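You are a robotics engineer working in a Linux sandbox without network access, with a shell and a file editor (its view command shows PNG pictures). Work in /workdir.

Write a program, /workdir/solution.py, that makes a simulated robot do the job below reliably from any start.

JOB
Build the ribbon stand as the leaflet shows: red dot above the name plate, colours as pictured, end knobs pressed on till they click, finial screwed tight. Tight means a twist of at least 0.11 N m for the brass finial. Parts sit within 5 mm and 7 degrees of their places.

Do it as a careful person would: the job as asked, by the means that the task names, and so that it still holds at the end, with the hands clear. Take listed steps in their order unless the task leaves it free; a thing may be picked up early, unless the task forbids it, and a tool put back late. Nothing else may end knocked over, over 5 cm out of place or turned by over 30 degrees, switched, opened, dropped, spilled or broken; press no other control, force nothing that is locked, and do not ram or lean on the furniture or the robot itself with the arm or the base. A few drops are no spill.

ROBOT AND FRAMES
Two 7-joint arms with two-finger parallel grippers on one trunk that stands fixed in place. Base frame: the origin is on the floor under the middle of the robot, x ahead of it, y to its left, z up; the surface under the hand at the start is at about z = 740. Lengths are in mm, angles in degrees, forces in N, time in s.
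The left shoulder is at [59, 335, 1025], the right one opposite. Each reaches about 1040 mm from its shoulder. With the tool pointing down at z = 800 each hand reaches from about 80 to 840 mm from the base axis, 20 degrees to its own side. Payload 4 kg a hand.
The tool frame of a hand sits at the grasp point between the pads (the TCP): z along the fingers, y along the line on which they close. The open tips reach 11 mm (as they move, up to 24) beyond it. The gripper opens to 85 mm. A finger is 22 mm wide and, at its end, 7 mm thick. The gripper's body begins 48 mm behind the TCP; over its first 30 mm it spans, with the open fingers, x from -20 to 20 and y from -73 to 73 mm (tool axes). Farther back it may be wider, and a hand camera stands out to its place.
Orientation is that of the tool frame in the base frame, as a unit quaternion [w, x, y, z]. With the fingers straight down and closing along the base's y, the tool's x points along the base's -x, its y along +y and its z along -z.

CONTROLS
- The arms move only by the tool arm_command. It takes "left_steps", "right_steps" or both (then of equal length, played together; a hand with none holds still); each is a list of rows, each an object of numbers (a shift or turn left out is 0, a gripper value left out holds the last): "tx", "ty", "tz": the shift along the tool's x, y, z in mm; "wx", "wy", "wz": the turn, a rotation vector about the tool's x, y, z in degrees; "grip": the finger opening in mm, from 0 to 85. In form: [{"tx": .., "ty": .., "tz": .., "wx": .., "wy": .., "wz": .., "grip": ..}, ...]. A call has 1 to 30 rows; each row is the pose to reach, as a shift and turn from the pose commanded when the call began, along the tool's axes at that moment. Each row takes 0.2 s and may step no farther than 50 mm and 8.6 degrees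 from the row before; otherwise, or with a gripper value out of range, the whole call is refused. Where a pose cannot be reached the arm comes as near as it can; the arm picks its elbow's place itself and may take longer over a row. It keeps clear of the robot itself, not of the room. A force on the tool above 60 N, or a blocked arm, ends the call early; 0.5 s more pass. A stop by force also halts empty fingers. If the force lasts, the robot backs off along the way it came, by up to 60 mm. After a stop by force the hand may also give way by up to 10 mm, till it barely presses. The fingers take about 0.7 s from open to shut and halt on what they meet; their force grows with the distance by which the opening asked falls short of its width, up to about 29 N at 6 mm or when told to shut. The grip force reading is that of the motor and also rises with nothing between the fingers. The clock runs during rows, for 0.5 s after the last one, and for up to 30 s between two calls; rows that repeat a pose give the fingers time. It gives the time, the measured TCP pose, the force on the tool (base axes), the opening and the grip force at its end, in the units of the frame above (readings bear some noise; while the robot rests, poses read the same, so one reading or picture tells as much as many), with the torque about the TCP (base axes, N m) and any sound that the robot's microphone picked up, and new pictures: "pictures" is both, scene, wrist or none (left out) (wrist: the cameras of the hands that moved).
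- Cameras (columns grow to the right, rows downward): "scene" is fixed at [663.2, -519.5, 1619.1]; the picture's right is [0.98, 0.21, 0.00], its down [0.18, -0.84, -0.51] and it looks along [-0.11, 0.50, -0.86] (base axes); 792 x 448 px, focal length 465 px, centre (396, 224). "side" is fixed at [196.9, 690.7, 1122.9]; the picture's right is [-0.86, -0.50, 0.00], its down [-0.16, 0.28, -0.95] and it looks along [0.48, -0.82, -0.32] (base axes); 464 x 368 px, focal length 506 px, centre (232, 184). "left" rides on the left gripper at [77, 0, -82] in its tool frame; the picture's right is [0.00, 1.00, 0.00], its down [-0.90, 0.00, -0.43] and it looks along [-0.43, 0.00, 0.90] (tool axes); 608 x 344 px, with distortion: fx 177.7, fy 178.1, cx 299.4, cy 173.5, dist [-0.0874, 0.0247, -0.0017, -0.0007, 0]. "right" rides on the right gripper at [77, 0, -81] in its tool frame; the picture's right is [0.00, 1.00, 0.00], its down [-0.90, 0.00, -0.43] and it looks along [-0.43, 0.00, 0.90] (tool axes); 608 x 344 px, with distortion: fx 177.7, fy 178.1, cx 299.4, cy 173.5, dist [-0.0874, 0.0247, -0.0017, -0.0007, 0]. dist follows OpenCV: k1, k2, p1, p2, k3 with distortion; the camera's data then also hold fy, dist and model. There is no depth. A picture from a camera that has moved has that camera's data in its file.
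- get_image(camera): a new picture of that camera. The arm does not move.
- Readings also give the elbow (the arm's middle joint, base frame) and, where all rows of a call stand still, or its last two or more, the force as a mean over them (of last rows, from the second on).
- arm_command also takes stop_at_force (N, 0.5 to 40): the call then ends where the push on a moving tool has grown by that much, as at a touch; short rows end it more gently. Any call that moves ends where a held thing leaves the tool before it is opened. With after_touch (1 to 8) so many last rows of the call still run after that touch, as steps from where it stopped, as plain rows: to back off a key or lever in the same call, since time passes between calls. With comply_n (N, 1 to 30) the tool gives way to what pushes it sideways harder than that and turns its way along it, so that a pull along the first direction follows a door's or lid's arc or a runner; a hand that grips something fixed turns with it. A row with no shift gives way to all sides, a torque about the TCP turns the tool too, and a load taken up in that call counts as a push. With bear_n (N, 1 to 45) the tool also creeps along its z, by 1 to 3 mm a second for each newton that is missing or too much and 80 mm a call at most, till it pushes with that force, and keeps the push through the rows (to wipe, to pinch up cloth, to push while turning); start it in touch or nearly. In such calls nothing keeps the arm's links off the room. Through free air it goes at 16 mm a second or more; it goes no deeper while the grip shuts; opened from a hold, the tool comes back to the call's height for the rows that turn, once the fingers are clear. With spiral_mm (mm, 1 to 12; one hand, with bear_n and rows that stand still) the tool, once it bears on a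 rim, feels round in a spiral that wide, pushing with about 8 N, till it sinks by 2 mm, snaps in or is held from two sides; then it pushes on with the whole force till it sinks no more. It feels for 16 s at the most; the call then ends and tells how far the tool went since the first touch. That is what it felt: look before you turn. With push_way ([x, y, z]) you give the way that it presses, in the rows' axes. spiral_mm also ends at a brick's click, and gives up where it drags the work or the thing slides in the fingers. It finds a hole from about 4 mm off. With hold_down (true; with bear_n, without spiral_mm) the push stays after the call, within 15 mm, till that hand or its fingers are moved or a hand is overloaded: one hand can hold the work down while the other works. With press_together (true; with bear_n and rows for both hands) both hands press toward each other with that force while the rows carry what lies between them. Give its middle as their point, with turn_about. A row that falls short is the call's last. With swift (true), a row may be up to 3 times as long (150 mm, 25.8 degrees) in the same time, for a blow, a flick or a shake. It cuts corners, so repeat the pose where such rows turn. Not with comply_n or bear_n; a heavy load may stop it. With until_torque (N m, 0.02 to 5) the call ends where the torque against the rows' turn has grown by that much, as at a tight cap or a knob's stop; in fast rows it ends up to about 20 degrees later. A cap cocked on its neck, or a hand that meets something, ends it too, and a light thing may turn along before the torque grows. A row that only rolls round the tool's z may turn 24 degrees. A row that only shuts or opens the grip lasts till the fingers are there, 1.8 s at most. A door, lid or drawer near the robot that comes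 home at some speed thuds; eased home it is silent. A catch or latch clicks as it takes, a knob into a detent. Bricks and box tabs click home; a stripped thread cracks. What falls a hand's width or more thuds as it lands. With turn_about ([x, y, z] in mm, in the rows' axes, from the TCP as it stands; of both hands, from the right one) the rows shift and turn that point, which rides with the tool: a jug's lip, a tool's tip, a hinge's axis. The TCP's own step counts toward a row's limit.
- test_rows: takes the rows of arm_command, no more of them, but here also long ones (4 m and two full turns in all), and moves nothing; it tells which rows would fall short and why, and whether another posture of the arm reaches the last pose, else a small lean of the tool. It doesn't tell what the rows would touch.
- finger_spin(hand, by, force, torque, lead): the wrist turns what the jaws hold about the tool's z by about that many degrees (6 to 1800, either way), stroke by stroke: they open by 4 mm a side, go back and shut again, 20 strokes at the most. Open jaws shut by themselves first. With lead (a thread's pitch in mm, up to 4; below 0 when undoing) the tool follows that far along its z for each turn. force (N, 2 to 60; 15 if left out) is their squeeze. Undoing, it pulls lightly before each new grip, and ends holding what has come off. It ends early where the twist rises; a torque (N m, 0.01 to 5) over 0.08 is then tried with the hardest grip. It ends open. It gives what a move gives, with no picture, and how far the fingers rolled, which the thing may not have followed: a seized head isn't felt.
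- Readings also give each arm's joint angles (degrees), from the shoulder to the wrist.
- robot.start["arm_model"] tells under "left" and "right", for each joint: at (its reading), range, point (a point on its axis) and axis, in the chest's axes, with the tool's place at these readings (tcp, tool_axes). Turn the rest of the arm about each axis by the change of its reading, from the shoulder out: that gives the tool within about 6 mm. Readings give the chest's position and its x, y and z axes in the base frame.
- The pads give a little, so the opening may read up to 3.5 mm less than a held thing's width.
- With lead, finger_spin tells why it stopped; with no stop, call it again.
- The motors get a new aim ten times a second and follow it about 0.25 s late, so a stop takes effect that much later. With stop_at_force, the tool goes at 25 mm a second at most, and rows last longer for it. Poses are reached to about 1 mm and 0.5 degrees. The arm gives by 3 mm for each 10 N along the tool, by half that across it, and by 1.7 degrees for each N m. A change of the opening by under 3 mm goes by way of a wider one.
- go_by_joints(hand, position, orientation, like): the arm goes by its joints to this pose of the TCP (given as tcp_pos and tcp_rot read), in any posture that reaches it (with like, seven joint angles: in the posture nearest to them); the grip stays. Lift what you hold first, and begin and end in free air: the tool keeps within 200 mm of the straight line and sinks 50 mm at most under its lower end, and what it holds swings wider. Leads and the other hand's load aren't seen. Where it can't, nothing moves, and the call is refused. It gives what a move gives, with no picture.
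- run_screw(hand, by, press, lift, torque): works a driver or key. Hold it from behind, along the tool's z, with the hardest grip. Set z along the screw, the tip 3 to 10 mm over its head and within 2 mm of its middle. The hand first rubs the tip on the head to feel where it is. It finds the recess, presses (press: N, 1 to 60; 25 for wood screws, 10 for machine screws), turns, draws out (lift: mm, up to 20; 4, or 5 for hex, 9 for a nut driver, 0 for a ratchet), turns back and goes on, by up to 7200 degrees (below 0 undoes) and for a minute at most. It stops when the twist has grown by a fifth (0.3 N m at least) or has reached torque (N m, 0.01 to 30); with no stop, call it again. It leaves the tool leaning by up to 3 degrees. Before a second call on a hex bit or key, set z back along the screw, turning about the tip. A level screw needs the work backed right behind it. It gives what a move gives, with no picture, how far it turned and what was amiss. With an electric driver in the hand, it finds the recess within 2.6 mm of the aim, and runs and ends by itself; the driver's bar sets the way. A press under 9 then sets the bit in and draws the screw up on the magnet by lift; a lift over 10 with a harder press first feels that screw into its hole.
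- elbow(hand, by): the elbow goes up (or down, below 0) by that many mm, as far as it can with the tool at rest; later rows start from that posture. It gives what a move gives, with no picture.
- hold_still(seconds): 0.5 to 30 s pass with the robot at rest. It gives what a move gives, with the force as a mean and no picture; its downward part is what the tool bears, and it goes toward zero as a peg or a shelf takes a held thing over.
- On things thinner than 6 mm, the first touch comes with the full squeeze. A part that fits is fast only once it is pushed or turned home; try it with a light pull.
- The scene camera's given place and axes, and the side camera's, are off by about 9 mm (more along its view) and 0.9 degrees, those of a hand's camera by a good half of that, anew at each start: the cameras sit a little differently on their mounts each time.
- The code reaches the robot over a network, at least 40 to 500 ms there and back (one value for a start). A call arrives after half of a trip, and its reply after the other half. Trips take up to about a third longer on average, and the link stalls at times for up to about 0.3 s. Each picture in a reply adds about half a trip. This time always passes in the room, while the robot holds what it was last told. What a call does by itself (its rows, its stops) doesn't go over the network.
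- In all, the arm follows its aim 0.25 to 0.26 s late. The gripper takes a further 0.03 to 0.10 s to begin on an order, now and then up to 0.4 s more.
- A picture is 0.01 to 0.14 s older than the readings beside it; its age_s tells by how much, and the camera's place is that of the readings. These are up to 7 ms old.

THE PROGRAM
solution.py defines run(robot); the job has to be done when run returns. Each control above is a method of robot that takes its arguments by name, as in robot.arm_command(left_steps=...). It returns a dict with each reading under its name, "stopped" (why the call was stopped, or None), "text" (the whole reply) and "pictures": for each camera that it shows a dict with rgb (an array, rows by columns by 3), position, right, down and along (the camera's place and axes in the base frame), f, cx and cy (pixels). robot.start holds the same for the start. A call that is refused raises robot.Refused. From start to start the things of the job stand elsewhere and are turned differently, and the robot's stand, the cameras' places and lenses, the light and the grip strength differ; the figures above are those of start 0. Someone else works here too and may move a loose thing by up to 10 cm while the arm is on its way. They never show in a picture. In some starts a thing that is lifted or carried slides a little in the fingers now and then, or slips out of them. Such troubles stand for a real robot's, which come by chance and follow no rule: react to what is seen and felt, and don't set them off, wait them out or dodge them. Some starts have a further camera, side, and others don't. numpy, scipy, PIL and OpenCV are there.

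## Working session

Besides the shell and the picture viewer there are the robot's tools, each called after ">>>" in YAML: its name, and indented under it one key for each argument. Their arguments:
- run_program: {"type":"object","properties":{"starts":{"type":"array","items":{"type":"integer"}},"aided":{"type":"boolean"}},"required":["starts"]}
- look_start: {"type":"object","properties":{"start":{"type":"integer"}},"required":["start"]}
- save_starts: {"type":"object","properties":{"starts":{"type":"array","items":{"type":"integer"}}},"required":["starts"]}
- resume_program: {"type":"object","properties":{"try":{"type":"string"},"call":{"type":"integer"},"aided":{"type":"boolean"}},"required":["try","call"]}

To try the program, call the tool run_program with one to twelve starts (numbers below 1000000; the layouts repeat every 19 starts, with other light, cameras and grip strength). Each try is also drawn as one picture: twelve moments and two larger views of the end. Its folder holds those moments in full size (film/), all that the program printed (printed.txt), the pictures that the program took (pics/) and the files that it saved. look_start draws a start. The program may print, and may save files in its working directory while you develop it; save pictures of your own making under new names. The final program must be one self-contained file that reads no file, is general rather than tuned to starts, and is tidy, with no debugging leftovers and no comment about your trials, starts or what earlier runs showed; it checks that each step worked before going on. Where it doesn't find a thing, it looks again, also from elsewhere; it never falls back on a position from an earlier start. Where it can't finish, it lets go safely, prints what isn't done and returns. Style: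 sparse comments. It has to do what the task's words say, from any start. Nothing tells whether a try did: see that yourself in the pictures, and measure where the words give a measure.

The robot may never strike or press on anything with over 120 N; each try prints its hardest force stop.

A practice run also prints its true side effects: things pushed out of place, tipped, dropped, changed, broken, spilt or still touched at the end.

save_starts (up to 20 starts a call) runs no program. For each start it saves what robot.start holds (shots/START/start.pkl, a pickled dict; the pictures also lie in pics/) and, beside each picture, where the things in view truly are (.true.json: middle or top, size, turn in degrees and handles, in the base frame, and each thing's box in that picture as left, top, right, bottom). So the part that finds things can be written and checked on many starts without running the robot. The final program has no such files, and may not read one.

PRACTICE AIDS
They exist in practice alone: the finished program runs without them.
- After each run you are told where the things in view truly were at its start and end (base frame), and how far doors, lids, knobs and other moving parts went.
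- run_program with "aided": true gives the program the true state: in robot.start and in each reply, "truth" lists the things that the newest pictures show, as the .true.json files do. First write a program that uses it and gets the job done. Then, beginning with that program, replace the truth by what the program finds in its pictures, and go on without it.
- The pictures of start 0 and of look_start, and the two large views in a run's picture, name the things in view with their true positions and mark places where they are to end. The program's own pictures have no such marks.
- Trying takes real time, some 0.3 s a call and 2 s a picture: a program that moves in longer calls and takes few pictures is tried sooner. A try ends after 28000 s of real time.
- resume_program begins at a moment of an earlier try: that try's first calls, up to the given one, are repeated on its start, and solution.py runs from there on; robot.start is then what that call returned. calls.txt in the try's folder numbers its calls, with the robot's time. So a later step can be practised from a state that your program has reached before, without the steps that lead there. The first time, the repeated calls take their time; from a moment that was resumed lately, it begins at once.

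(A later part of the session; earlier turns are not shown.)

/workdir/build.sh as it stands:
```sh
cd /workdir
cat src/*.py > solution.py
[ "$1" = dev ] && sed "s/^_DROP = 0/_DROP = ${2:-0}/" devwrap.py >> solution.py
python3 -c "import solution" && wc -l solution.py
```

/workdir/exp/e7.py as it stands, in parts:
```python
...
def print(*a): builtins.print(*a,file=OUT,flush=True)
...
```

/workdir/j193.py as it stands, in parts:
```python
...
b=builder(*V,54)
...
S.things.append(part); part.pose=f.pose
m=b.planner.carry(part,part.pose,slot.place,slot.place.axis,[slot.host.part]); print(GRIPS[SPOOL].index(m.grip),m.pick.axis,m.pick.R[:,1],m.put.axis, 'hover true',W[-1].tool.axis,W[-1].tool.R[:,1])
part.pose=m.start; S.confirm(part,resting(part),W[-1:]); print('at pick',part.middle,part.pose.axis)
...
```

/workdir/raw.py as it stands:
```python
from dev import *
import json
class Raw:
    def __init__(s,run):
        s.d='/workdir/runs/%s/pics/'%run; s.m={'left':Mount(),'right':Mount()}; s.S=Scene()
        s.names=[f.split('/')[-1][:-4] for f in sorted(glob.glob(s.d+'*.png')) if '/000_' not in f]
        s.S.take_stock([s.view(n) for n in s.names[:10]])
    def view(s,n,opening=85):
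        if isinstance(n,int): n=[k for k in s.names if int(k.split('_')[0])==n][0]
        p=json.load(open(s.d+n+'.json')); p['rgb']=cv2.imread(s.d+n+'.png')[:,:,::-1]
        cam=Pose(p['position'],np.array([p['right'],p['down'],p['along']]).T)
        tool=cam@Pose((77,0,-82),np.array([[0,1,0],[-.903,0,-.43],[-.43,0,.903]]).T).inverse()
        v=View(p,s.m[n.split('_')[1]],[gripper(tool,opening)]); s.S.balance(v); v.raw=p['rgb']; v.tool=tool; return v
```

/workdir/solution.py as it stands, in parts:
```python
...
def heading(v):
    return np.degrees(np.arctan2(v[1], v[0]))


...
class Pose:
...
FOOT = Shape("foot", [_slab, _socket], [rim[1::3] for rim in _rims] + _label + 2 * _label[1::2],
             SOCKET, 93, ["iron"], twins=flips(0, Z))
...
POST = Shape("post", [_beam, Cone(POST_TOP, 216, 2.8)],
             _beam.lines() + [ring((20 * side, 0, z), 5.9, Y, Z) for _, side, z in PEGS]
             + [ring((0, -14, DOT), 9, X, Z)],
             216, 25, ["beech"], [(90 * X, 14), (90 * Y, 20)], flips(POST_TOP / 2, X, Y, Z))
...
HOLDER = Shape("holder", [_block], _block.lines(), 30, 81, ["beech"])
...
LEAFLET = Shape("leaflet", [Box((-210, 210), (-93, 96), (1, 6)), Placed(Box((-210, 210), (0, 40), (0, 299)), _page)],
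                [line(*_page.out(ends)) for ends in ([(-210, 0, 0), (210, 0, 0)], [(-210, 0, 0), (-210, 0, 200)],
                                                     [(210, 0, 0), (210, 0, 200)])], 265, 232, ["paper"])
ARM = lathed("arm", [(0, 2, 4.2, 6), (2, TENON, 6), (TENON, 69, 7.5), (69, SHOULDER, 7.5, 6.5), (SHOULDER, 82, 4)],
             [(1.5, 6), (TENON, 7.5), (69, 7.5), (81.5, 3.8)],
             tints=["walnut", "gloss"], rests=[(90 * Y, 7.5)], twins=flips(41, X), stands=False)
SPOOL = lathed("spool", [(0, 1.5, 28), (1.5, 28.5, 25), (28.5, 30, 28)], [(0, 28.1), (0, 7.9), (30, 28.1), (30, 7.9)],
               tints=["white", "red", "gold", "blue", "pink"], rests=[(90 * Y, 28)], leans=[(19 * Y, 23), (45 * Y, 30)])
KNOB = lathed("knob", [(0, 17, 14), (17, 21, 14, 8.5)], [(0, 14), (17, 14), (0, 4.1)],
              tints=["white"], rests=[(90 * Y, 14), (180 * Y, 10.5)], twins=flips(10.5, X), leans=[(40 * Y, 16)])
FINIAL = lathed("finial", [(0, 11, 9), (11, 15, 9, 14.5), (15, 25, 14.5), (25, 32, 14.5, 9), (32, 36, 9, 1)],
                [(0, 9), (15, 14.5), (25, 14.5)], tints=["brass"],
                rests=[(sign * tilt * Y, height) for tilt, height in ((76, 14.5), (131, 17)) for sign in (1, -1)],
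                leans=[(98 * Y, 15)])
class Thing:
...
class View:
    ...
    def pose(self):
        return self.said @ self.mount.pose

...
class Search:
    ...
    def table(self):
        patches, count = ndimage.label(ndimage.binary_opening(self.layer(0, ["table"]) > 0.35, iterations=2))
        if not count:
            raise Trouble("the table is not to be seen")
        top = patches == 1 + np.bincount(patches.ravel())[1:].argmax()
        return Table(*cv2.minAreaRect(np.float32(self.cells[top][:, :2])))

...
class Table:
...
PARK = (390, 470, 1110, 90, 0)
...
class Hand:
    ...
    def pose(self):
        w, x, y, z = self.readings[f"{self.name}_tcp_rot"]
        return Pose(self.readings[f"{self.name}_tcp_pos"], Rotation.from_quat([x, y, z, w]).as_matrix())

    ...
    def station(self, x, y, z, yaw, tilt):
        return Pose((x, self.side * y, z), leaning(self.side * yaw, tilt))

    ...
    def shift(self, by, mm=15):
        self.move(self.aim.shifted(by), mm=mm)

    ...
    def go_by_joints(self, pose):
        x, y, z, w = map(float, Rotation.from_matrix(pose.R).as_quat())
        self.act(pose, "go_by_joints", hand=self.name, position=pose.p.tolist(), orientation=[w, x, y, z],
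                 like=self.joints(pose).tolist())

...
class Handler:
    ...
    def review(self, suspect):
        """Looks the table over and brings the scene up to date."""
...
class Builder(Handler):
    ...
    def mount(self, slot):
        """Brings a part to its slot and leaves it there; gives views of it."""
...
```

>>> run_program:
  starts: [193,196,197,198,199,200,201,202,203,204,205,206]

```text
start 193: the program ran to its end; ended at 1332 s after 520 calls; force stops 0; side effects: none; picture: runs/033_start193/film.png
truly, at the start (base frame, mm): iron foot middle [525.0, 1.0, 761.0], turned 90.0 degrees; wooden post middle [327.0, 150.0, 848.0], turned 112.0 degrees; spool arm middle [421.0, 228.0, 789.0], turned -82.0 degrees; small red ribbon spool middle [300.0, -245.0, 755.0], turned -86.0 degrees; spool arm middle [430.0, 158.0, 789.0], turned -82.0 degrees; small gold ribbon spool middle [588.0, -513.0, 755.0], turned -171.0 degrees; spool arm middle [490.0, 237.0, 789.0], turned -82.0 degrees; small blue ribbon spool middle [565.0, -270.0, 755.0], turned 87.0 degrees; spool arm middle [499.0, 167.0, 789.0], turned -82.0 degrees; small pink ribbon spool middle [502.0, -431.0, 755.0], turned -156.0 degrees; brass finial middle [421.0, -383.0, 758.0], turned -133.0 degrees; end knob middle [330.0, 83.0, 750.0], turned 42.0 degrees; end knob middle [378.0, 17.0, 750.0], turned -60.0 degrees; end knob middle [371.0, -199.0, 750.0], turned 153.0 degrees; end knob middle [446.0, -210.0, 750.0], turned 130.0 degrees; arm holder middle [460.0, 198.0, 755.0], turned -82.0 degrees
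truly, at the end (base frame, mm): iron foot middle [525.0, 1.0, 761.0], turned 89.0 degrees; wooden post middle [525.0, 1.0, 860.0], turned 89.0 degrees; spool arm middle [525.0, 32.0, 933.0], turned -161.0 degrees; small red ribbon spool middle [525.0, -39.0, 818.0], turned -1.0 degrees; spool arm middle [524.0, -30.0, 897.0], turned 180.0 degrees; small gold ribbon spool middle [525.0, 41.0, 854.0], turned -180.0 degrees; spool arm middle [525.0, 32.0, 855.0], turned -3.0 degrees; small blue ribbon spool middle [525.0, -38.0, 896.0], turned 5.0 degrees; spool arm middle [525.0, -30.0, 819.0], turned 180.0 degrees; small pink ribbon spool middle [525.0, 40.0, 932.0], turned -2.0 degrees; brass finial middle [525.0, 1.0, 975.0], turned 47.0 degrees; end knob middle [525.0, 74.0, 854.0], turned 153.0 degrees; end knob middle [526.0, 74.0, 932.0], turned -180.0 degrees; end knob middle [524.0, -72.0, 818.0], turned 6.0 degrees; end knob middle [524.0, -72.0, 896.0], turned 3.0 degrees
At the pink spool: the pink spool is not where it was.
The ribbon stand is built.

start 196: the program ran to its end; ended at 1224 s after 518 calls; force stops 0; side effects: none; picture: runs/033_start196/film.png
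truly, at the start (base frame, mm): iron foot middle [467.0, 35.0, 761.0], turned 1.0 degrees; wooden post middle [539.0, 374.0, 848.0], turned 86.0 degrees; spool arm middle [381.0, 321.0, 789.0], turned -85.0 degrees; small red ribbon spool middle [448.0, -204.0, 755.0], turned 101.0 degrees; spool arm middle [387.0, 252.0, 789.0], turned -85.0 degrees; small gold ribbon spool middle [619.0, -21.0, 755.0], turned -74.0 degrees; spool arm middle [450.0, 328.0, 789.0], turned -85.0 degrees; small blue ribbon spool middle [652.0, -166.0, 755.0], turned -142.0 degrees; spool arm middle [457.0, 258.0, 789.0], turned -85.0 degrees; small pink ribbon spool middle [586.0, -342.0, 755.0], turned -142.0 degrees; brass finial middle [478.0, -120.0, 758.0], turned -97.0 degrees; end knob middle [392.0, 410.0, 750.0], turned -165.0 degrees; end knob middle [623.0, 209.0, 750.0], turned -100.0 degrees; end knob middle [459.0, 126.0, 750.0], turned -87.0 degrees; end knob middle [528.0, -116.0, 750.0], turned -179.0 degrees; arm holder middle [419.0, 290.0, 755.0], turned -85.0 degrees
truly, at the end (base frame, mm): iron foot middle [508.0, 13.0, 761.0], turned 90.0 degrees; wooden post middle [508.0, 13.0, 860.0], turned 90.0 degrees; spool arm middle [508.0, 44.0, 933.0], turned -11.0 degrees; small red ribbon spool middle [507.0, -26.0, 818.0], turned 174.0 degrees; spool arm middle [507.0, -18.0, 897.0], turned -180.0 degrees; small gold ribbon spool middle [508.0, 52.0, 854.0], turned 180.0 degrees; spool arm middle [508.0, 45.0, 855.0], turned -10.0 degrees; small blue ribbon spool middle [507.0, -26.0, 896.0], turned -3.0 degrees; spool arm middle [507.0, -18.0, 819.0], turned -10.0 degrees; small pink ribbon spool middle [508.0, 55.0, 932.0], turned -3.0 degrees; brass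 finial middle [508.0, 13.0, 975.0], turned 160.0 degrees; end knob middle [508.0, 86.0, 854.0], turned -1.0 degrees; end knob middle [508.0, 86.0, 932.0], turned -5.0 degrees; end knob middle [507.0, -59.0, 896.0], turned 169.0 degrees; end knob middle [507.0, -59.0, 818.0], turned 0.0 degrees; arm holder middle [418.0, 289.0, 755.0], turned -84.0 degrees
At the pink spool: the pink spool slipped out of the fingers.
The ribbon stand is built.

start 197: the program ran to its end; ended at 1286 s after 521 calls; force stops 0; side effects: none; picture: runs/033_start197/film.png
truly, at the start (base frame, mm): iron foot middle [581.0, 153.0, 761.0], turned -84.0 degrees; wooden post middle [404.0, 46.0, 848.0], turned 121.0 degrees; spool arm middle [392.0, 313.0, 789.0], turned -81.0 degrees; small red ribbon spool middle [516.0, -383.0, 755.0], turned -61.0 degrees; spool arm middle [404.0, 244.0, 789.0], turned -81.0 degrees; small gold ribbon spool middle [619.0, -367.0, 755.0], turned 45.0 degrees; spool arm middle [461.0, 325.0, 789.0], turned -81.0 degrees; small blue ribbon spool middle [469.0, -252.0, 755.0], turned -14.0 degrees; spool arm middle [473.0, 256.0, 789.0], turned -81.0 degrees; small pink ribbon spool middle [516.0, -31.0, 755.0], turned -79.0 degrees; brass finial middle [602.0, -239.0, 758.0], turned 148.0 degrees; end knob middle [497.0, 399.0, 750.0], turned 67.0 degrees; end knob middle [337.0, 100.0, 750.0], turned -116.0 degrees; end knob middle [295.0, 45.0, 750.0], turned -23.0 degrees; end knob middle [287.0, -93.0, 750.0], turned -128.0 degrees; arm holder middle [432.0, 284.0, 755.0], turned -81.0 degrees
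truly, at the end (base frame, mm): iron foot middle [581.0, 114.0, 761.0], turned -90.0 degrees; wooden post middle [581.0, 113.0, 860.0], turned -90.0 degrees; spool arm middle [582.0, 144.0, 897.0], turned -10.0 degrees; small red ribbon spool middle [582.0, 153.0, 818.0], turned -102.0 degrees; spool arm middle [581.0, 82.0, 933.0], turned 180.0 degrees; small gold ribbon spool middle [581.0, 74.0, 854.0], turned -101.0 degrees; spool arm middle [582.0, 145.0, 819.0], turned -10.0 degrees; small blue ribbon spool middle [582.0, 153.0, 896.0], turned 179.0 degrees; spool arm middle [581.0, 82.0, 855.0], turned -170.0 degrees; small pink ribbon spool middle [581.0, 74.0, 932.0], turned -25.0 degrees; brass finial middle [581.0, 113.0, 975.0], turned 104.0 degrees; end knob middle [582.0, 186.0, 818.0], turned 177.0 degrees; end knob middle [582.0, 186.0, 896.0], turned -175.0 degrees; end knob middle [581.0, 41.0, 932.0], turned -176.0 degrees; end knob middle [581.0, 41.0, 854.0], turned 0.0 degrees; arm holder middle [432.0, 284.0, 755.0], turned -80.0 degrees
At the gold spool: the gold spool slipped out of the fingers.
The ribbon stand is built.

start 198: the program ran to its end; ended at 1423 s after 601 calls; force stops 0; side effects: none; picture: runs/033_start198/film.png
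truly, at the start (base frame, mm): iron foot middle [432.0, -142.0, 761.0], turned 80.0 degrees; wooden post middle [357.0, 140.0, 848.0], turned 30.0 degrees; spool arm middle [455.0, 316.0, 789.0], turned -57.0 degrees; small red ribbon spool middle [561.0, -117.0, 755.0], turned 152.0 degrees; spool arm middle [493.0, 257.0, 789.0], turned -57.0 degrees; small gold ribbon spool middle [598.0, -344.0, 755.0], turned -174.0 degrees; spool arm middle [514.0, 354.0, 789.0], turned -57.0 degrees; small blue ribbon spool middle [590.0, -11.0, 755.0], turned 100.0 degrees; spool arm middle [552.0, 296.0, 789.0], turned -57.0 degrees; small pink ribbon spool middle [387.0, -340.0, 755.0], turned 147.0 degrees; brass finial middle [547.0, -258.0, 758.0], turned -102.0 degrees; end knob middle [361.0, 200.0, 750.0], turned 84.0 degrees; end knob middle [542.0, 63.0, 750.0], turned 25.0 degrees; end knob middle [491.0, 128.0, 750.0], turned -69.0 degrees; end knob middle [430.0, 8.0, 750.0], turned 95.0 degrees; arm holder middle [504.0, 306.0, 755.0], turned -57.0 degrees
truly, at the end (base frame, mm): iron foot middle [432.0, -142.0, 761.0], turned 80.0 degrees; wooden post middle [433.0, -142.0, 860.0], turned 80.0 degrees; spool arm middle [438.0, -112.0, 933.0], turned -20.0 degrees; small red ribbon spool middle [425.0, -183.0, 818.0], turned -4.0 degrees; spool arm middle [427.0, -173.0, 897.0], turned -20.0 degrees; small gold ribbon spool middle [439.0, -103.0, 854.0], turned -9.0 degrees; spool arm middle [438.0, -112.0, 855.0], turned -19.0 degrees; small blue ribbon spool middle [426.0, -181.0, 896.0], turned 153.0 degrees; spool arm middle [427.0, -173.0, 819.0], turned 180.0 degrees; small pink ribbon spool middle [439.0, -102.0, 932.0], turned 71.0 degrees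; brass finial middle [433.0, -142.0, 975.0], turned 24.0 degrees; end knob middle [444.0, -71.0, 854.0], turned -5.0 degrees; end knob middle [420.0, -214.0, 896.0], turned 171.0 degrees; end knob middle [445.0, -71.0, 932.0], turned 176.0 degrees; end knob middle [420.0, -214.0, 818.0], turned -12.0 degrees; arm holder middle [504.0, 306.0, 755.0], turned -57.0 degrees
The ribbon stand is built.

start 199: the program ran to its end; ended at 1185 s after 489 calls; force stops 0; side effects: none; picture: runs/033_start199/film.png
truly, at the start (base frame, mm): iron foot middle [563.0, 80.0, 761.0], turned -103.0 degrees; wooden post middle [417.0, 177.0, 848.0], turned -131.0 degrees; spool arm middle [500.0, 324.0, 789.0], turned -99.0 degrees; small red ribbon spool middle [406.0, -84.0, 755.0], turned 161.0 degrees; spool arm middle [489.0, 255.0, 789.0], turned -99.0 degrees; small gold ribbon spool middle [611.0, -119.0, 755.0], turned 173.0 degrees; spool arm middle [570.0, 313.0, 789.0], turned -99.0 degrees; small blue ribbon spool middle [382.0, -191.0, 755.0], turned -138.0 degrees; spool arm middle [559.0, 244.0, 789.0], turned -99.0 degrees; small pink ribbon spool middle [702.0, -301.0, 755.0], turned -43.0 degrees; brass finial middle [547.0, -248.0, 758.0], turned 170.0 degrees; end knob middle [649.0, 251.0, 750.0], turned 22.0 degrees; end knob middle [380.0, -7.0, 750.0], turned 43.0 degrees; end knob middle [611.0, -51.0, 750.0], turned -49.0 degrees; end knob middle [517.0, -102.0, 750.0], turned -143.0 degrees; arm holder middle [529.0, 284.0, 755.0], turned -99.0 degrees
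truly, at the end (base frame, mm): iron foot middle [562.0, 80.0, 761.0], turned -103.0 degrees; wooden post middle [563.0, 80.0, 860.0], turned -103.0 degrees; spool arm middle [570.0, 110.0, 897.0], turned -16.0 degrees; small red ribbon spool middle [572.0, 118.0, 818.0], turned -13.0 degrees; spool arm middle [556.0, 49.0, 933.0], turned 169.0 degrees; small gold ribbon spool middle [554.0, 41.0, 854.0], turned -12.0 degrees; spool arm middle [570.0, 110.0, 819.0], turned -16.0 degrees; small blue ribbon spool middle [572.0, 119.0, 896.0], turned -19.0 degrees; spool arm middle [556.0, 49.0, 855.0], turned 169.0 degrees; small pink ribbon spool middle [554.0, 41.0, 932.0], turned 168.0 degrees; brass finial middle [563.0, 80.0, 975.0], turned 113.0 degrees; end knob middle [580.0, 151.0, 818.0], turned 164.0 degrees; end knob middle [579.0, 151.0, 896.0], turned 160.0 degrees; end knob middle [547.0, 9.0, 932.0], turned 170.0 degrees; end knob middle [547.0, 9.0, 854.0], turned -14.0 degrees; arm holder middle [529.0, 283.0, 755.0], turned -98.0 degrees
The ribbon stand is built.

start 200: the program ran to its end; ended at 1465 s after 530 calls; force stops 0; side effects: none; picture: runs/033_start200/film.png
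truly, at the start (base frame, mm): iron foot middle [546.0, 26.0, 761.0], turned 129.0 degrees; wooden post middle [399.0, 291.0, 848.0], turned -157.0 degrees; spool arm middle [501.0, 318.0, 789.0], turned -71.0 degrees; small red ribbon spool middle [464.0, -229.0, 755.0], turned 98.0 degrees; spool arm middle [524.0, 252.0, 789.0], turned -71.0 degrees; small gold ribbon spool middle [632.0, -145.0, 755.0], turned -7.0 degrees; spool arm middle [568.0, 341.0, 789.0], turned -71.0 degrees; small blue ribbon spool middle [480.0, -136.0, 755.0], turned 120.0 degrees; spool arm middle [590.0, 274.0, 789.0], turned -71.0 degrees; small pink ribbon spool middle [368.0, -333.0, 755.0], turned -31.0 degrees; brass finial middle [638.0, -236.0, 758.0], turned -10.0 degrees; end knob middle [566.0, 176.0, 750.0], turned 74.0 degrees; end knob middle [351.0, -30.0, 750.0], turned -34.0 degrees; end knob middle [391.0, 61.0, 750.0], turned -80.0 degrees; end knob middle [621.0, -336.0, 750.0], turned 72.0 degrees; arm holder middle [546.0, 296.0, 755.0], turned -71.0 degrees
truly, at the end (base frame, mm): iron foot middle [475.0, 23.0, 761.0], turned 89.0 degrees; wooden post middle [475.0, 23.0, 860.0], turned 89.0 degrees; spool arm middle [475.0, 54.0, 933.0], turned -171.0 degrees; small red ribbon spool middle [475.0, -18.0, 818.0], turned 93.0 degrees; spool arm middle [475.0, -8.0, 897.0], turned -171.0 degrees; small gold ribbon spool middle [475.0, 63.0, 854.0], turned 179.0 degrees; spool arm middle [475.0, 54.0, 855.0], turned -10.0 degrees; small blue ribbon spool middle [474.0, -18.0, 896.0], turned 155.0 degrees; spool arm middle [475.0, -8.0, 819.0], turned -177.0 degrees; small pink ribbon spool middle [475.0, 63.0, 932.0], turned 179.0 degrees; brass finial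 middle [475.0, 23.0, 975.0], turned 34.0 degrees; end knob middle [476.0, 96.0, 854.0], turned 176.0 degrees; end knob middle [475.0, -50.0, 896.0], turned -178.0 degrees; end knob middle [476.0, 95.0, 932.0], turned -1.0 degrees; end knob middle [474.0, -50.0, 818.0], turned 9.0 degrees; arm holder middle [545.0, 296.0, 755.0], turned -72.0 degrees
At the post: the foot is not where it was.
The ribbon stand is built.

start 201: the program ran to its end; ended at 1271 s after 493 calls; force stops 0; side effects: none; picture: runs/033_start201/film.png
truly, at the start (base frame, mm): iron foot middle [530.0, 13.0, 761.0], turned 96.0 degrees; wooden post middle [542.0, 184.0, 848.0], turned -51.0 degrees; spool arm middle [332.0, 109.0, 789.0], turned -88.0 degrees; small red ribbon spool middle [639.0, -401.0, 755.0], turned 171.0 degrees; spool arm middle [334.0, 39.0, 789.0], turned -88.0 degrees; small gold ribbon spool middle [400.0, -150.0, 755.0], turned -12.0 degrees; spool arm middle [402.0, 111.0, 789.0], turned -88.0 degrees; small blue ribbon spool middle [527.0, -231.0, 755.0], turned -4.0 degrees; spool arm middle [404.0, 41.0, 789.0], turned -88.0 degrees; small pink ribbon spool middle [524.0, -383.0, 755.0], turned -120.0 degrees; brass finial middle [314.0, -366.0, 758.0], turned 15.0 degrees; end knob middle [245.0, 102.0, 750.0], turned -6.0 degrees; end knob middle [425.0, -65.0, 750.0], turned 81.0 degrees; end knob middle [278.0, -159.0, 750.0], turned -126.0 degrees; end knob middle [368.0, -226.0, 750.0], turned 162.0 degrees; ribbon stand leaflet middle [733.0, -126.0, 873.0], turned -96.0 degrees
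truly, at the end (base frame, mm): iron foot middle [530.0, 13.0, 761.0], turned 96.0 degrees; wooden post middle [530.0, 13.0, 860.0], turned 96.0 degrees; spool arm middle [527.0, 44.0, 933.0], turned -174.0 degrees; small red ribbon spool middle [533.0, -27.0, 818.0], turned 4.0 degrees; spool arm middle [533.0, -18.0, 897.0], turned 5.0 degrees; small gold ribbon spool middle [526.0, 53.0, 854.0], turned -176.0 degrees; spool arm middle [527.0, 44.0, 855.0], turned -165.0 degrees; small blue ribbon spool middle [533.0, -26.0, 896.0], turned -175.0 degrees; spool arm middle [533.0, -18.0, 819.0], turned -5.0 degrees; small pink ribbon spool middle [526.0, 54.0, 932.0], turned 5.0 degrees; brass finial middle [530.0, 13.0, 975.0], turned 6.0 degrees; end knob middle [523.0, 85.0, 854.0], turned 180.0 degrees; end knob middle [523.0, 85.0, 932.0], turned -175.0 degrees; end knob middle [536.0, -59.0, 896.0], turned 5.0 degrees; end knob middle [536.0, -59.0, 818.0], turned 7.0 degrees
At the pink spool: the pink spool is not where it was.
The ribbon stand is built.

start 202: the program ran to its end; ended at 1451 s after 561 calls; force stops 0; side effects: none; picture: runs/033_start202/film.png
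truly, at the start (base frame, mm): iron foot middle [440.0, 117.0, 761.0], turned -88.0 degrees; wooden post middle [660.0, 353.0, 848.0], turned -33.0 degrees; spool arm middle [343.0, 366.0, 789.0], turned -76.0 degrees; small red ribbon spool middle [693.0, -281.0, 755.0], turned -52.0 degrees; spool arm middle [360.0, 299.0, 789.0], turned -76.0 degrees; small gold ribbon spool middle [510.0, -203.0, 755.0], turned 117.0 degrees; spool arm middle [411.0, 384.0, 789.0], turned -76.0 degrees; small blue ribbon spool middle [611.0, 163.0, 755.0], turned -133.0 degrees; spool arm middle [428.0, 316.0, 789.0], turned -76.0 degrees; small pink ribbon spool middle [419.0, -196.0, 755.0], turned -120.0 degrees; brass finial middle [512.0, -34.0, 758.0], turned -48.0 degrees; end knob middle [325.0, 151.0, 750.0], turned 151.0 degrees; end knob middle [337.0, 97.0, 750.0], turned -97.0 degrees; end knob middle [408.0, -69.0, 750.0], turned -60.0 degrees; end knob middle [531.0, -101.0, 750.0], turned 101.0 degrees; arm holder middle [385.0, 341.0, 755.0], turned -76.0 degrees
truly, at the end (base frame, mm): iron foot middle [440.0, 117.0, 761.0], turned -88.0 degrees; wooden post middle [440.0, 117.0, 860.0], turned -88.0 degrees; spool arm middle [440.0, 148.0, 897.0], turned -169.0 degrees; small red ribbon spool middle [439.0, 157.0, 818.0], turned -79.0 degrees; spool arm middle [441.0, 86.0, 933.0], turned -177.0 degrees; small gold ribbon spool middle [441.0, 78.0, 854.0], turned 175.0 degrees; spool arm middle [439.0, 148.0, 819.0], turned -8.0 degrees; small blue ribbon spool middle [440.0, 157.0, 896.0], turned -1.0 degrees; spool arm middle [441.0, 86.0, 855.0], turned -178.0 degrees; small pink ribbon spool middle [442.0, 77.0, 932.0], turned 1.0 degrees; brass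 finial middle [440.0, 117.0, 975.0], turned -16.0 degrees; end knob middle [438.0, 190.0, 818.0], turned 2.0 degrees; end knob middle [438.0, 190.0, 896.0], turned -173.0 degrees; end knob middle [443.0, 45.0, 932.0], turned 1.0 degrees; end knob middle [442.0, 44.0, 854.0], turned 1.0 degrees; arm holder middle [386.0, 340.0, 755.0], turned -76.0 degrees
At the knob for the gold spool: the knob slipped out of the fingers.
The ribbon stand is built.

start 203: the program ran to its end; ended at 1242 s after 510 calls; force stops 0; side effects: none; picture: runs/033_start203/film.png
truly, at the start (base frame, mm): iron foot middle [562.0, 151.0, 761.0], turned -13.0 degrees; wooden post middle [740.0, 349.0, 848.0], turned -104.0 degrees; spool arm middle [490.0, 346.0, 789.0], turned -85.0 degrees; small red ribbon spool middle [533.0, -385.0, 755.0], turned 12.0 degrees; spool arm middle [497.0, 277.0, 789.0], turned -85.0 degrees; small gold ribbon spool middle [502.0, -201.0, 755.0], turned 128.0 degrees; spool arm middle [560.0, 353.0, 789.0], turned -85.0 degrees; small blue ribbon spool middle [395.0, -154.0, 755.0], turned -76.0 degrees; spool arm middle [567.0, 283.0, 789.0], turned -85.0 degrees; small pink ribbon spool middle [630.0, -55.0, 755.0], turned 31.0 degrees; brass finial middle [584.0, -246.0, 758.0], turned -110.0 degrees; end knob middle [445.0, 208.0, 750.0], turned -82.0 degrees; end knob middle [413.0, 93.0, 750.0], turned -97.0 degrees; end knob middle [418.0, 23.0, 750.0], turned 49.0 degrees; end knob middle [583.0, -149.0, 750.0], turned 64.0 degrees; arm holder middle [529.0, 315.0, 755.0], turned -85.0 degrees
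truly, at the end (base frame, mm): iron foot middle [546.0, 52.0, 761.0], turned -90.0 degrees; wooden post middle [546.0, 52.0, 860.0], turned -90.0 degrees; spool arm middle [546.0, 83.0, 897.0], turned -10.0 degrees; small red ribbon spool middle [546.0, 91.0, 818.0], turned -179.0 degrees; spool arm middle [546.0, 20.0, 933.0], turned -10.0 degrees; small gold ribbon spool middle [546.0, 12.0, 854.0], turned 6.0 degrees; spool arm middle [546.0, 83.0, 819.0], turned -3.0 degrees; small blue ribbon spool middle [546.0, 91.0, 896.0], turned -178.0 degrees; spool arm middle [546.0, 20.0, 855.0], turned -170.0 degrees; small pink ribbon spool middle [546.0, 10.0, 932.0], turned 179.0 degrees; brass finial middle [546.0, 52.0, 975.0], turned 11.0 degrees; end knob middle [546.0, 124.0, 818.0], turned -177.0 degrees; end knob middle [546.0, 124.0, 896.0], turned -176.0 degrees; end knob middle [546.0, -21.0, 932.0], turned 179.0 degrees; end knob middle [546.0, -21.0, 854.0], turned 176.0 degrees; arm holder middle [526.0, 314.0, 755.0], turned -84.0 degrees
At the foot: the foot was not between the fingers.
The ribbon stand is built.

start 204: the program ran to its end; ended at 1218 s after 493 calls; force stops 0; side effects: none; picture: runs/033_start204/film.png
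truly, at the start (base frame, mm): iron foot middle [447.0, 47.0, 761.0], turned 105.0 degrees; wooden post middle [590.0, 286.0, 848.0], turned -84.0 degrees; spool arm middle [325.0, 254.0, 789.0], turned -72.0 degrees; small red ribbon spool middle [302.0, -320.0, 755.0], turned -1.0 degrees; spool arm middle [346.0, 188.0, 789.0], turned -72.0 degrees; small gold ribbon spool middle [540.0, -438.0, 755.0], turned -174.0 degrees; spool arm middle [391.0, 276.0, 789.0], turned -72.0 degrees; small blue ribbon spool middle [428.0, -130.0, 755.0], turned -125.0 degrees; spool arm middle [413.0, 209.0, 789.0], turned -72.0 degrees; small pink ribbon spool middle [460.0, -236.0, 755.0], turned -174.0 degrees; brass finial middle [366.0, -335.0, 758.0], turned 171.0 degrees; end knob middle [256.0, 172.0, 750.0], turned 36.0 degrees; end knob middle [332.0, 125.0, 750.0], turned -20.0 degrees; end knob middle [274.0, 58.0, 750.0], turned -132.0 degrees; end knob middle [341.0, -165.0, 750.0], turned 104.0 degrees; arm holder middle [369.0, 232.0, 755.0], turned -72.0 degrees
truly, at the end (base frame, mm): iron foot middle [447.0, 47.0, 761.0], turned 105.0 degrees; wooden post middle [447.0, 47.0, 860.0], turned 105.0 degrees; spool arm middle [439.0, 77.0, 933.0], turned -166.0 degrees; small red ribbon spool middle [458.0, 8.0, 818.0], turned -162.0 degrees; spool arm middle [455.0, 17.0, 897.0], turned -165.0 degrees; small gold ribbon spool middle [437.0, 86.0, 854.0], turned 14.0 degrees; spool arm middle [439.0, 77.0, 855.0], turned -164.0 degrees; small blue ribbon spool middle [457.0, 8.0, 896.0], turned 13.0 degrees; spool arm middle [455.0, 17.0, 819.0], turned -164.0 degrees; small pink ribbon spool middle [437.0, 85.0, 932.0], turned 13.0 degrees; brass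 finial middle [447.0, 47.0, 975.0], turned -56.0 degrees; end knob middle [429.0, 117.0, 854.0], turned 19.0 degrees; end knob middle [429.0, 117.0, 932.0], turned -166.0 degrees; end knob middle [465.0, -23.0, 896.0], turned 14.0 degrees; end knob middle [466.0, -23.0, 818.0], turned -172.0 degrees; arm holder middle [369.0, 231.0, 755.0], turned -72.0 degrees
The ribbon stand is built.

start 205: the program ran to its end; ended at 1432 s after 562 calls; force stops 0; side effects: none; picture: runs/033_start205/film.png
truly, at the start (base frame, mm): iron foot middle [493.0, -44.0, 761.0], turned -179.0 degrees; wooden post middle [592.0, 238.0, 848.0], turned -82.0 degrees; spool arm middle [378.0, 282.0, 789.0], turned -105.0 degrees; small red ribbon spool middle [353.0, -29.0, 755.0], turned 170.0 degrees; spool arm middle [360.0, 215.0, 789.0], turned -105.0 degrees; small gold ribbon spool middle [594.0, -373.0, 755.0], turned 126.0 degrees; spool arm middle [445.0, 264.0, 789.0], turned -105.0 degrees; small blue ribbon spool middle [455.0, -286.0, 755.0], turned 41.0 degrees; spool arm middle [427.0, 197.0, 789.0], turned -105.0 degrees; small pink ribbon spool middle [615.0, -242.0, 755.0], turned -73.0 degrees; brass finial middle [806.0, -267.0, 758.0], turned 42.0 degrees; end knob middle [527.0, 169.0, 750.0], turned -152.0 degrees; end knob middle [565.0, 74.0, 750.0], turned 43.0 degrees; end knob middle [621.0, 18.0, 750.0], turned 159.0 degrees; end knob middle [609.0, -99.0, 750.0], turned -154.0 degrees; arm holder middle [403.0, 239.0, 755.0], turned -105.0 degrees
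truly, at the end (base frame, mm): iron foot middle [493.0, -43.0, 761.0], turned -90.0 degrees; wooden post middle [493.0, -44.0, 860.0], turned -90.0 degrees; spool arm middle [493.0, -13.0, 897.0], turned -10.0 degrees; small red ribbon spool middle [493.0, -4.0, 818.0], turned -1.0 degrees; spool arm middle [493.0, -75.0, 855.0], turned -1.0 degrees; small gold ribbon spool middle [493.0, -84.0, 854.0], turned 1.0 degrees; spool arm middle [493.0, -13.0, 819.0], turned -10.0 degrees; small blue ribbon spool middle [493.0, -5.0, 896.0], turned 174.0 degrees; spool arm middle [493.0, -75.0, 933.0], turned -3.0 degrees; small pink ribbon spool middle [493.0, -84.0, 932.0], turned 1.0 degrees; brass finial middle [493.0, -44.0, 975.0], turned 132.0 degrees; end knob middle [493.0, 29.0, 818.0], turned -1.0 degrees; end knob middle [493.0, 29.0, 896.0], turned 178.0 degrees; end knob middle [492.0, -116.0, 932.0], turned 1.0 degrees; end knob middle [493.0, -116.0, 854.0], turned -1.0 degrees; arm holder middle [402.0, 240.0, 755.0], turned -105.0 degrees
At the pink spool: the pink spool slipped out of the fingers.
At the pink spool: the knob is not where it was.
The ribbon stand is built.

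start 206: the program ran to its end; ended at 1369 s after 532 calls; force stops 0; side effects: none; picture: runs/033_start206/film.png
truly, at the start (base frame, mm): iron foot middle [597.0, -23.0, 761.0], turned 97.0 degrees; wooden post middle [784.0, 252.0, 848.0], turned 77.0 degrees; spool arm middle [523.0, 334.0, 789.0], turned -79.0 degrees; small red ribbon spool middle [466.0, -374.0, 755.0], turned 113.0 degrees; spool arm middle [537.0, 265.0, 789.0], turned -79.0 degrees; small gold ribbon spool middle [623.0, -164.0, 755.0], turned 8.0 degrees; spool arm middle [592.0, 348.0, 789.0], turned -79.0 degrees; small blue ribbon spool middle [607.0, -272.0, 755.0], turned 72.0 degrees; spool arm middle [606.0, 279.0, 789.0], turned -79.0 degrees; small pink ribbon spool middle [482.0, -250.0, 755.0], turned -75.0 degrees; brass finial middle [650.0, -381.0, 758.0], turned -130.0 degrees; end knob middle [463.0, 401.0, 750.0], turned -117.0 degrees; end knob middle [404.0, 28.0, 750.0], turned -83.0 degrees; end knob middle [473.0, -132.0, 750.0], turned 93.0 degrees; end knob middle [707.0, -50.0, 750.0], turned -128.0 degrees; arm holder middle [565.0, 307.0, 755.0], turned -79.0 degrees
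truly, at the end (base frame, mm): iron foot middle [597.0, -23.0, 761.0], turned 97.0 degrees; wooden post middle [597.0, -23.0, 860.0], turned 97.0 degrees; spool arm middle [593.0, 8.0, 933.0], turned -3.0 degrees; small red ribbon spool middle [602.0, -62.0, 818.0], turned 10.0 degrees; spool arm middle [601.0, -54.0, 897.0], turned -174.0 degrees; small gold ribbon spool middle [592.0, 16.0, 854.0], turned 1.0 degrees; spool arm middle [593.0, 8.0, 855.0], turned -3.0 degrees; small blue ribbon spool middle [602.0, -62.0, 896.0], turned 140.0 degrees; spool arm middle [601.0, -54.0, 819.0], turned -172.0 degrees; small pink ribbon spool middle [592.0, 17.0, 932.0], turned -170.0 degrees; brass finial middle [597.0, -23.0, 975.0], turned 163.0 degrees; end knob middle [588.0, 49.0, 854.0], turned 5.0 degrees; end knob middle [588.0, 49.0, 932.0], turned 6.0 degrees; end knob middle [606.0, -95.0, 818.0], turned 176.0 degrees; end knob middle [606.0, -95.0, 896.0], turned 4.0 degrees; arm holder middle [564.0, 307.0, 755.0], turned -79.0 degrees
At the knob for the blue spool: the knob slipped out of the fingers.
The ribbon stand is built.
```

```bash
cd /workdir && diff <(cat exp/src031/*.py) runs/030*/solution.py | tail -50; cat > harness193.py <<'E'


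def _begin(self):
    for hand in self.hands:
        hand.shift(max(PARK[2] - hand.pose.p[2], 0) * Z + 60 * hand.side * Y, 25)
    for hand in sorted(self.hands, key=lambda hand: -abs(hand.pose.p[1])):
        hand.go_by_joints(hand.station(*PARK))
    S = self.scene
    by = {s.name: s for s in (FOOT, POST, HOLDER, LEAFLET, ARM, SPOOL, KNOB, FINIAL)}
    S.things = T = [Thing(by[n], Pose(p, np.array(R)), c) for n, p, R, c in _STATE['things']]
    for t, k in zip(T, _STATE['hosts']): t.host = None if k is None else T[k]
    for s, k in zip(self.slots, _STATE['slots']):
        if k is not None: s.part, s.done, s.fast = T[k], True, s.shape is FINIAL
    S.table = Table(*_STATE['table'])
    for h, (p, R) in zip(self.hands, _STATE['mounts']): h.mount.pose = Pose(p, np.array(R))
    self.review(T[-1])
Builder.begin = _begin
E
cat > mk193.py <<'E'
exec(open('j193.py').read().split("m=b.planner.carry")[0])
T=S.things
st=dict(things=[(t.shape.name,t.pose.p.tolist(),t.pose.R.tolist(),t.colour) for t in T],hosts=[T.index(t.host) if t.host else None for t in T],slots=[T.index(s.part) if s.part else None for s in b.slots],table=(S.table.pose.p[:2].tolist(),(2*S.table.half).tolist(),float(heading(S.table.pose.R[:,0]))),mounts=[(R.m[k].pose.p.tolist(),R.m[k].pose.R.tolist()) for k in('left','right')])
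open('state193.py','w').write('\n_STATE = %r\n'%st)
E
python3 mk193.py && sh build.sh dev && cat state193.py harness193.py >> solution.py && python3 -c "import solution"; awk '{printf "%s", ($4=="get_image")?"I":($4=="arm_command")?".":substr($4,1,1)}' runs/033_start198/calls.txt
```

```text
1955a1956,1972
> 
> 
> def run(robot):
>     import pickle
>     calls, looks = pickle.load(open('/workdir/runs/028_start3/log.pkl', 'rb')) if False else (None, None)
>     b = Builder(robot)
>     BY = {s.name: s for s in (FOOT, POST, HOLDER, LEAFLET, ARM, SPOOL, KNOB, FINIAL)}
>     b.scene.things = [Thing(BY[n], Pose(p, np.array(R))) for n, p, R in _T]
>     b.scene.table = Table(*_TAB)
>     h = b.hands[1]
>     old = h.call
>     def call(c, **a):
>         r = old(c, **a); print(c, r['right_tcp_pos'], r['right_joint angles'], r['stopped'], [l for l in r['text'].splitlines() if 'leant' in l]); return r
>     h.call = call
>     b.park(h)
> _T=[('leaflet', [753.4130476453423, 31.412671779232554, 740.0], [[0.26292550714513935, 0.9648161367288958, 0.0], [-0.9648161367288959, 0.2629255071451392, 0.0], [0.0, 0.0, 1.0]]), ('holder', [459.58432654299196, 198.07578009913396, 740.0], [[-0.13669261014061598, -0.9906135120888198, 0.0], [0.9906135120888195, -0.13669261014061607, 0.0], [0.0, 0.0, 1.0]]), ('arm', [524.9319699125417, 10.689691495664785, 898.4973276758279], [[-0.000249693466480473, -0.9999716412044325, -0.007526914380274212], [-0.033154238147600275, 0.007531054834163803, -0.9994218727374029], [0.9994502159417572, 0.0, -0.03315517838852621]]), ('arm', [524.7814730294751, -9.293248274412989, 856.4973276758279], [[-0.000249693466480473, -0.9999716412044325, 0.007526914380274212], [-0.033154238147600275, 0.007531054834163803, 0.9994218727374029], [-0.9994502159417572, 0.0, -0.03315517838852621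]]), ('arm', [524.7814730294751, -9.293248274412989, 934.4973276758279], [[-0.000249693466480473, -0.9999716412044325, 0.007526914380274212], [-0.033154238147600275, 0.007531054834163803, 0.9994218727374029], [-0.9994502159417572, 0.0, -0.03315517838852621]]), ('post', [524.8567214710084, 0.6982216106259033, 752.0], [[0.007531054834163785, -0.9999716412044325, 0.0], [0.9999716412044322, 0.007531054834163803, 0.0], [0.0, 0.0, 1.0]]), ('foot', [524.8567214710084, 0.6982216106259033, 740.0], [[0.007531054834163785, -0.9999716412044325, 0.0], [0.9999716412044322, 0.007531054834163803, 0.0], [0.0, 0.0, 1.0]]), ('spool', [524.668527909232, -24.290074050144312, 897.3368964322295], [[-0.000249693466480473, -0.9999716412044325, -0.007526914380274212], [-0.033154238147600275, 0.007531054834163803, -0.9994218727374029], [0.9994502159417572, 0.0, -0.03315517838852621]]), ('spool', [525.0449150327848, 25.686517271396113, 855.3368964322295], [[-0.000249693466480473, -0.9999716412044325, 0.007526914380274212], [-0.033154238147600275, 0.007531054834163803, 0.9994218727374029], [-0.9994502159417572, 0.0, -0.03315517838852621]]), ('knob', [445.16681740262766, -210.11788100312955, 740.0], [[1.0, 0.0, 0.0], [0.0, 1.0, 0.0], [0.0, 0.0, 1.0]]), ('knob', [377.54473907323205, 17.078310627498514, 740.0], [[1.0, 0.0, 0.0], [0.0, 1.0, 0.0], [0.0, 0.0, 1.0]]), ('knob', [524.3667180718015, -61.26954202176887, 818.2605227276091], [[-0.00020090040257295225, -0.9999648267129367, -0.008384806258691393], [-0.027581576647026602, 0.008387157433197782, -0.9995843697356696], [0.9996195357578266, 3.0449274209040707e-05, -0.027582291495618284]]), ('finial', [524.8567214710084, 0.6982216106259033, 957.0], [[0.007531054834163785, -0.9999716412044325, 0.0], [0.9999716412044322, 0.007531054834163803, 0.0], [0.0, 0.0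, 1.0]]), ('arm', [524.9319699125417, 10.689691495664785, 820.4973276758279], [[-0.000249693466480473, -0.9999716412044325, -0.007526914380274212], [-0.033154238147600275, 0.007531054834163803, -0.9994218727374029], [0.9994502159417572, 0.0, -0.03315517838852621]]), ('spool', [524.668527909232, -24.290074050144312, 819.3368964322295], [[-0.000249693466480473, -0.9999716412044325, -0.007526914380274212], [-0.033154238147600275, 0.007531054834163803, -0.9994218727374029], [0.9994502159417572, 0.0, -0.03315517838852621]]), ('spool', [525.0449150327848, 25.686517271396113, 933.3368964322295], [[-0.000249693466480473, -0.9999716412044325, 0.007526914380274212], [-0.033154238147600275, 0.007531054834163803, 0.9994218727374029], [-0.9994502159417572, 0.0, -0.03315517838852621]]), ('knob', [572.0104371977615, -23.998176851217416, 765.5584668217335], [[0.04814629209307858, 0.008206153723519276, -0.9988065846793129], [0.005059454700619431, -0.9999554259052833, -0.007971707515679443], [-0.9988274808373167, -0.00466960851133494, -0.048185664678725044]])]
> _TAB=([585.9999389648438, -76.00006103515625], [691.9998779296875, 1287.999755859375], 0.0)
lying [526.19  66.26 766.69] [-0. -0.  1.] 0.9506579
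2076 solution.py
..gg.eI...I.I.e.eI...I....eI...I.I.e.eI...I....I..........II.....II......I..........II.....II.....ffff......I.I.....I.........II.....II.......................I.I...e.I.............II.....II.......I...........II.....II......e.I...........e..II.....II.......I...........e..II.....II........I.....e.....e.II.....II...........e......I.e.I....................I.e.I....I..........e..II.....II..........g..e..I...........II.....II...............I.I.................I.I...I...........e..II.....II......e.I...........II.....II....e.e.I...........e..II.....II......e.I...........II........II...I.eI.I..I..I.I...
```

>>> resume_program:
  try: "032_start193"
  call: 407
  aided: true

```text
start 193: the program ran to its end; ended at 1742 s after 293 calls; force stops 0; side effects: none; picture: runs/034_start193/film.png
truly, at the start (base frame, mm): iron foot middle [525.0, 1.0, 761.0], turned 90.0 degrees; wooden post middle [327.0, 150.0, 848.0], turned 112.0 degrees; spool arm middle [421.0, 228.0, 789.0], turned -82.0 degrees; small red ribbon spool middle [300.0, -245.0, 755.0], turned -86.0 degrees; spool arm middle [430.0, 158.0, 789.0], turned -82.0 degrees; small gold ribbon spool middle [588.0, -513.0, 755.0], turned -171.0 degrees; spool arm middle [490.0, 237.0, 789.0], turned -82.0 degrees; small blue ribbon spool middle [565.0, -270.0, 755.0], turned 87.0 degrees; spool arm middle [499.0, 167.0, 789.0], turned -82.0 degrees; small pink ribbon spool middle [502.0, -431.0, 755.0], turned -156.0 degrees; brass finial middle [421.0, -383.0, 758.0], turned -133.0 degrees; end knob middle [330.0, 83.0, 750.0], turned 42.0 degrees; end knob middle [378.0, 17.0, 750.0], turned -60.0 degrees; end knob middle [371.0, -199.0, 750.0], turned 153.0 degrees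; end knob middle [446.0, -210.0, 750.0], turned 130.0 degrees; arm holder middle [460.0, 198.0, 755.0], turned -82.0 degrees
truly, at the end (base frame, mm): iron foot middle [525.0, 1.0, 761.0], turned 89.0 degrees; wooden post middle [525.0, 1.0, 860.0], turned 90.0 degrees; spool arm middle [525.0, 32.0, 933.0], turned -171.0 degrees; small red ribbon spool middle [524.0, -38.0, 818.0], turned -2.0 degrees; spool arm middle [524.0, -30.0, 897.0], turned -180.0 degrees; small gold ribbon spool middle [524.0, 39.0, 854.0], turned -179.0 degrees; spool arm middle [525.0, 32.0, 855.0], turned -3.0 degrees; small blue ribbon spool middle [525.0, -38.0, 896.0], turned 6.0 degrees; spool arm middle [524.0, -30.0, 819.0], turned 179.0 degrees; small pink ribbon spool middle [524.0, 40.0, 932.0], turned -1.0 degrees; brass finial middle [525.0, 1.0, 975.0], turned 45.0 degrees; end knob middle [524.0, 74.0, 854.0], turned 155.0 degrees; end knob middle [524.0, 74.0, 932.0], turned -2.0 degrees; end knob middle [524.0, -72.0, 818.0], turned 5.0 degrees; end knob middle [524.0, -72.0, 896.0], turned 4.0 degrees
At the knob for the pink spool: the knob slipped out of the fingers.
At the knob for the pink spool: the right hand did not get through (stopped in row 8 (left hand): the held thing left the tool; the commanded pose is now the measured one).
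At the knob for the pink spool: the knob slipped out of the fingers.
The ribbon stand is built.
calls 293 clock 1742 cpu 46
```

```bash
cd /workdir && sh build.sh && cmp solution.py exp/solution033.py && cmp solution.py runs/033_start206/solution.py && echo same; grep -E "PICK|hold |REFIND|leant" runs/034_start193/dev.txt | head -8 | cut -c1-170; grep -c leant runs/034_start193/dev.txt; grep -nE "open\(|pickle|imwrite|truth|#" solution.py; python3 - <<'E'
import ast,collections
t=ast.parse(open('/workdir/solution.py').read()); use=collections.Counter()
for n in ast.walk(t):
    if isinstance(n,ast.Name) and isinstance(n.ctx,ast.Load): use[n.id]+=1
    if isinstance(n,ast.Attribute) and isinstance(n.ctx,ast.Load): use[n.attr]+=1
d={n.name for n in ast.walk(t) if isinstance(n,(ast.FunctionDef,ast.ClassDef))}|{n.id for n in ast.walk(t) if isinstance(n,ast.Name) and isinstance(n.ctx,ast.Store)}
print('unused',[k for k in d if not use[k]])
E
```

```text
1967 solution.py
same
  33 1158.7 REFIND pink spool True [525.9  64.8 765.9] [0. 0. 1.] ERR [-0.1 -0.2 -1.1] yaw -16.0/35.5 tilt 0/3.0
  33 1158.7 PICK pink spool right grip PINCH w56 out [-0.2  0.3  1. ] tool [ 0.3 -0.5 -0.8] [525.2  64.5 750.9]
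  52 1203.5 hold pink spool agree 0.71/94 moved 8.5 6.3 ERR [ 0.2 -0.4  5.6] yaw -175.0/-120.0 tilt 19/6.0
  58 1213.9 PICK pink spool left grip 0 [370.6 -92.4 740. ]
  77 1256.7 hold pink spool agree 0.56/170 moved 0.1 0.0 ERR [-0.3 -0.4 -0.4] yaw -1.0/179.1 tilt 89/89.1
  84 1272.8 PICK knob right grip 0 [ 370.8 -199.6  740. ]
 105 1321.2 hold knob agree 0.77/110 moved 0.3 0.0 ERR [-0.3 -0.5  0.8] yaw -3.0/178.6 tilt 89/89.1
 112 1334.2 PICK knob left grip 0 [328.3  83.  740. ]
0
35:# ---------------------------------------------------------------- geometry
231:# ---------------------------------------------------------------- the parts
257:# The stand's frame: x along the arms, the name plate and the red dot toward -y.
258:# As the leaflet shows it: colour, side and the hole's height on the post.
262:PLAY = 1.9  # degrees by which the post rocks in the foot, and an arm in the post
371:# ---------------------------------------------------------------- seeing
373:# Tints against the table's: logs of red/green, blue/green and green, then their spreads.
826:        # A faint match counts only once the table has been seen from all sides.
885:# ---------------------------------------------------------------- the arms
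1089:# ---------------------------------------------------------------- planning
1364:# ---------------------------------------------------------------- looking about and handling
1387:            # The elbow wanders on the way, so each leg is short and ends before it could reach a wall.
1623:# ---------------------------------------------------------------- the job
1684:    # ---- watching the stand
1772:    # ---- the steps
unused ['_', '__str__', '__matmul__', 'run']
```

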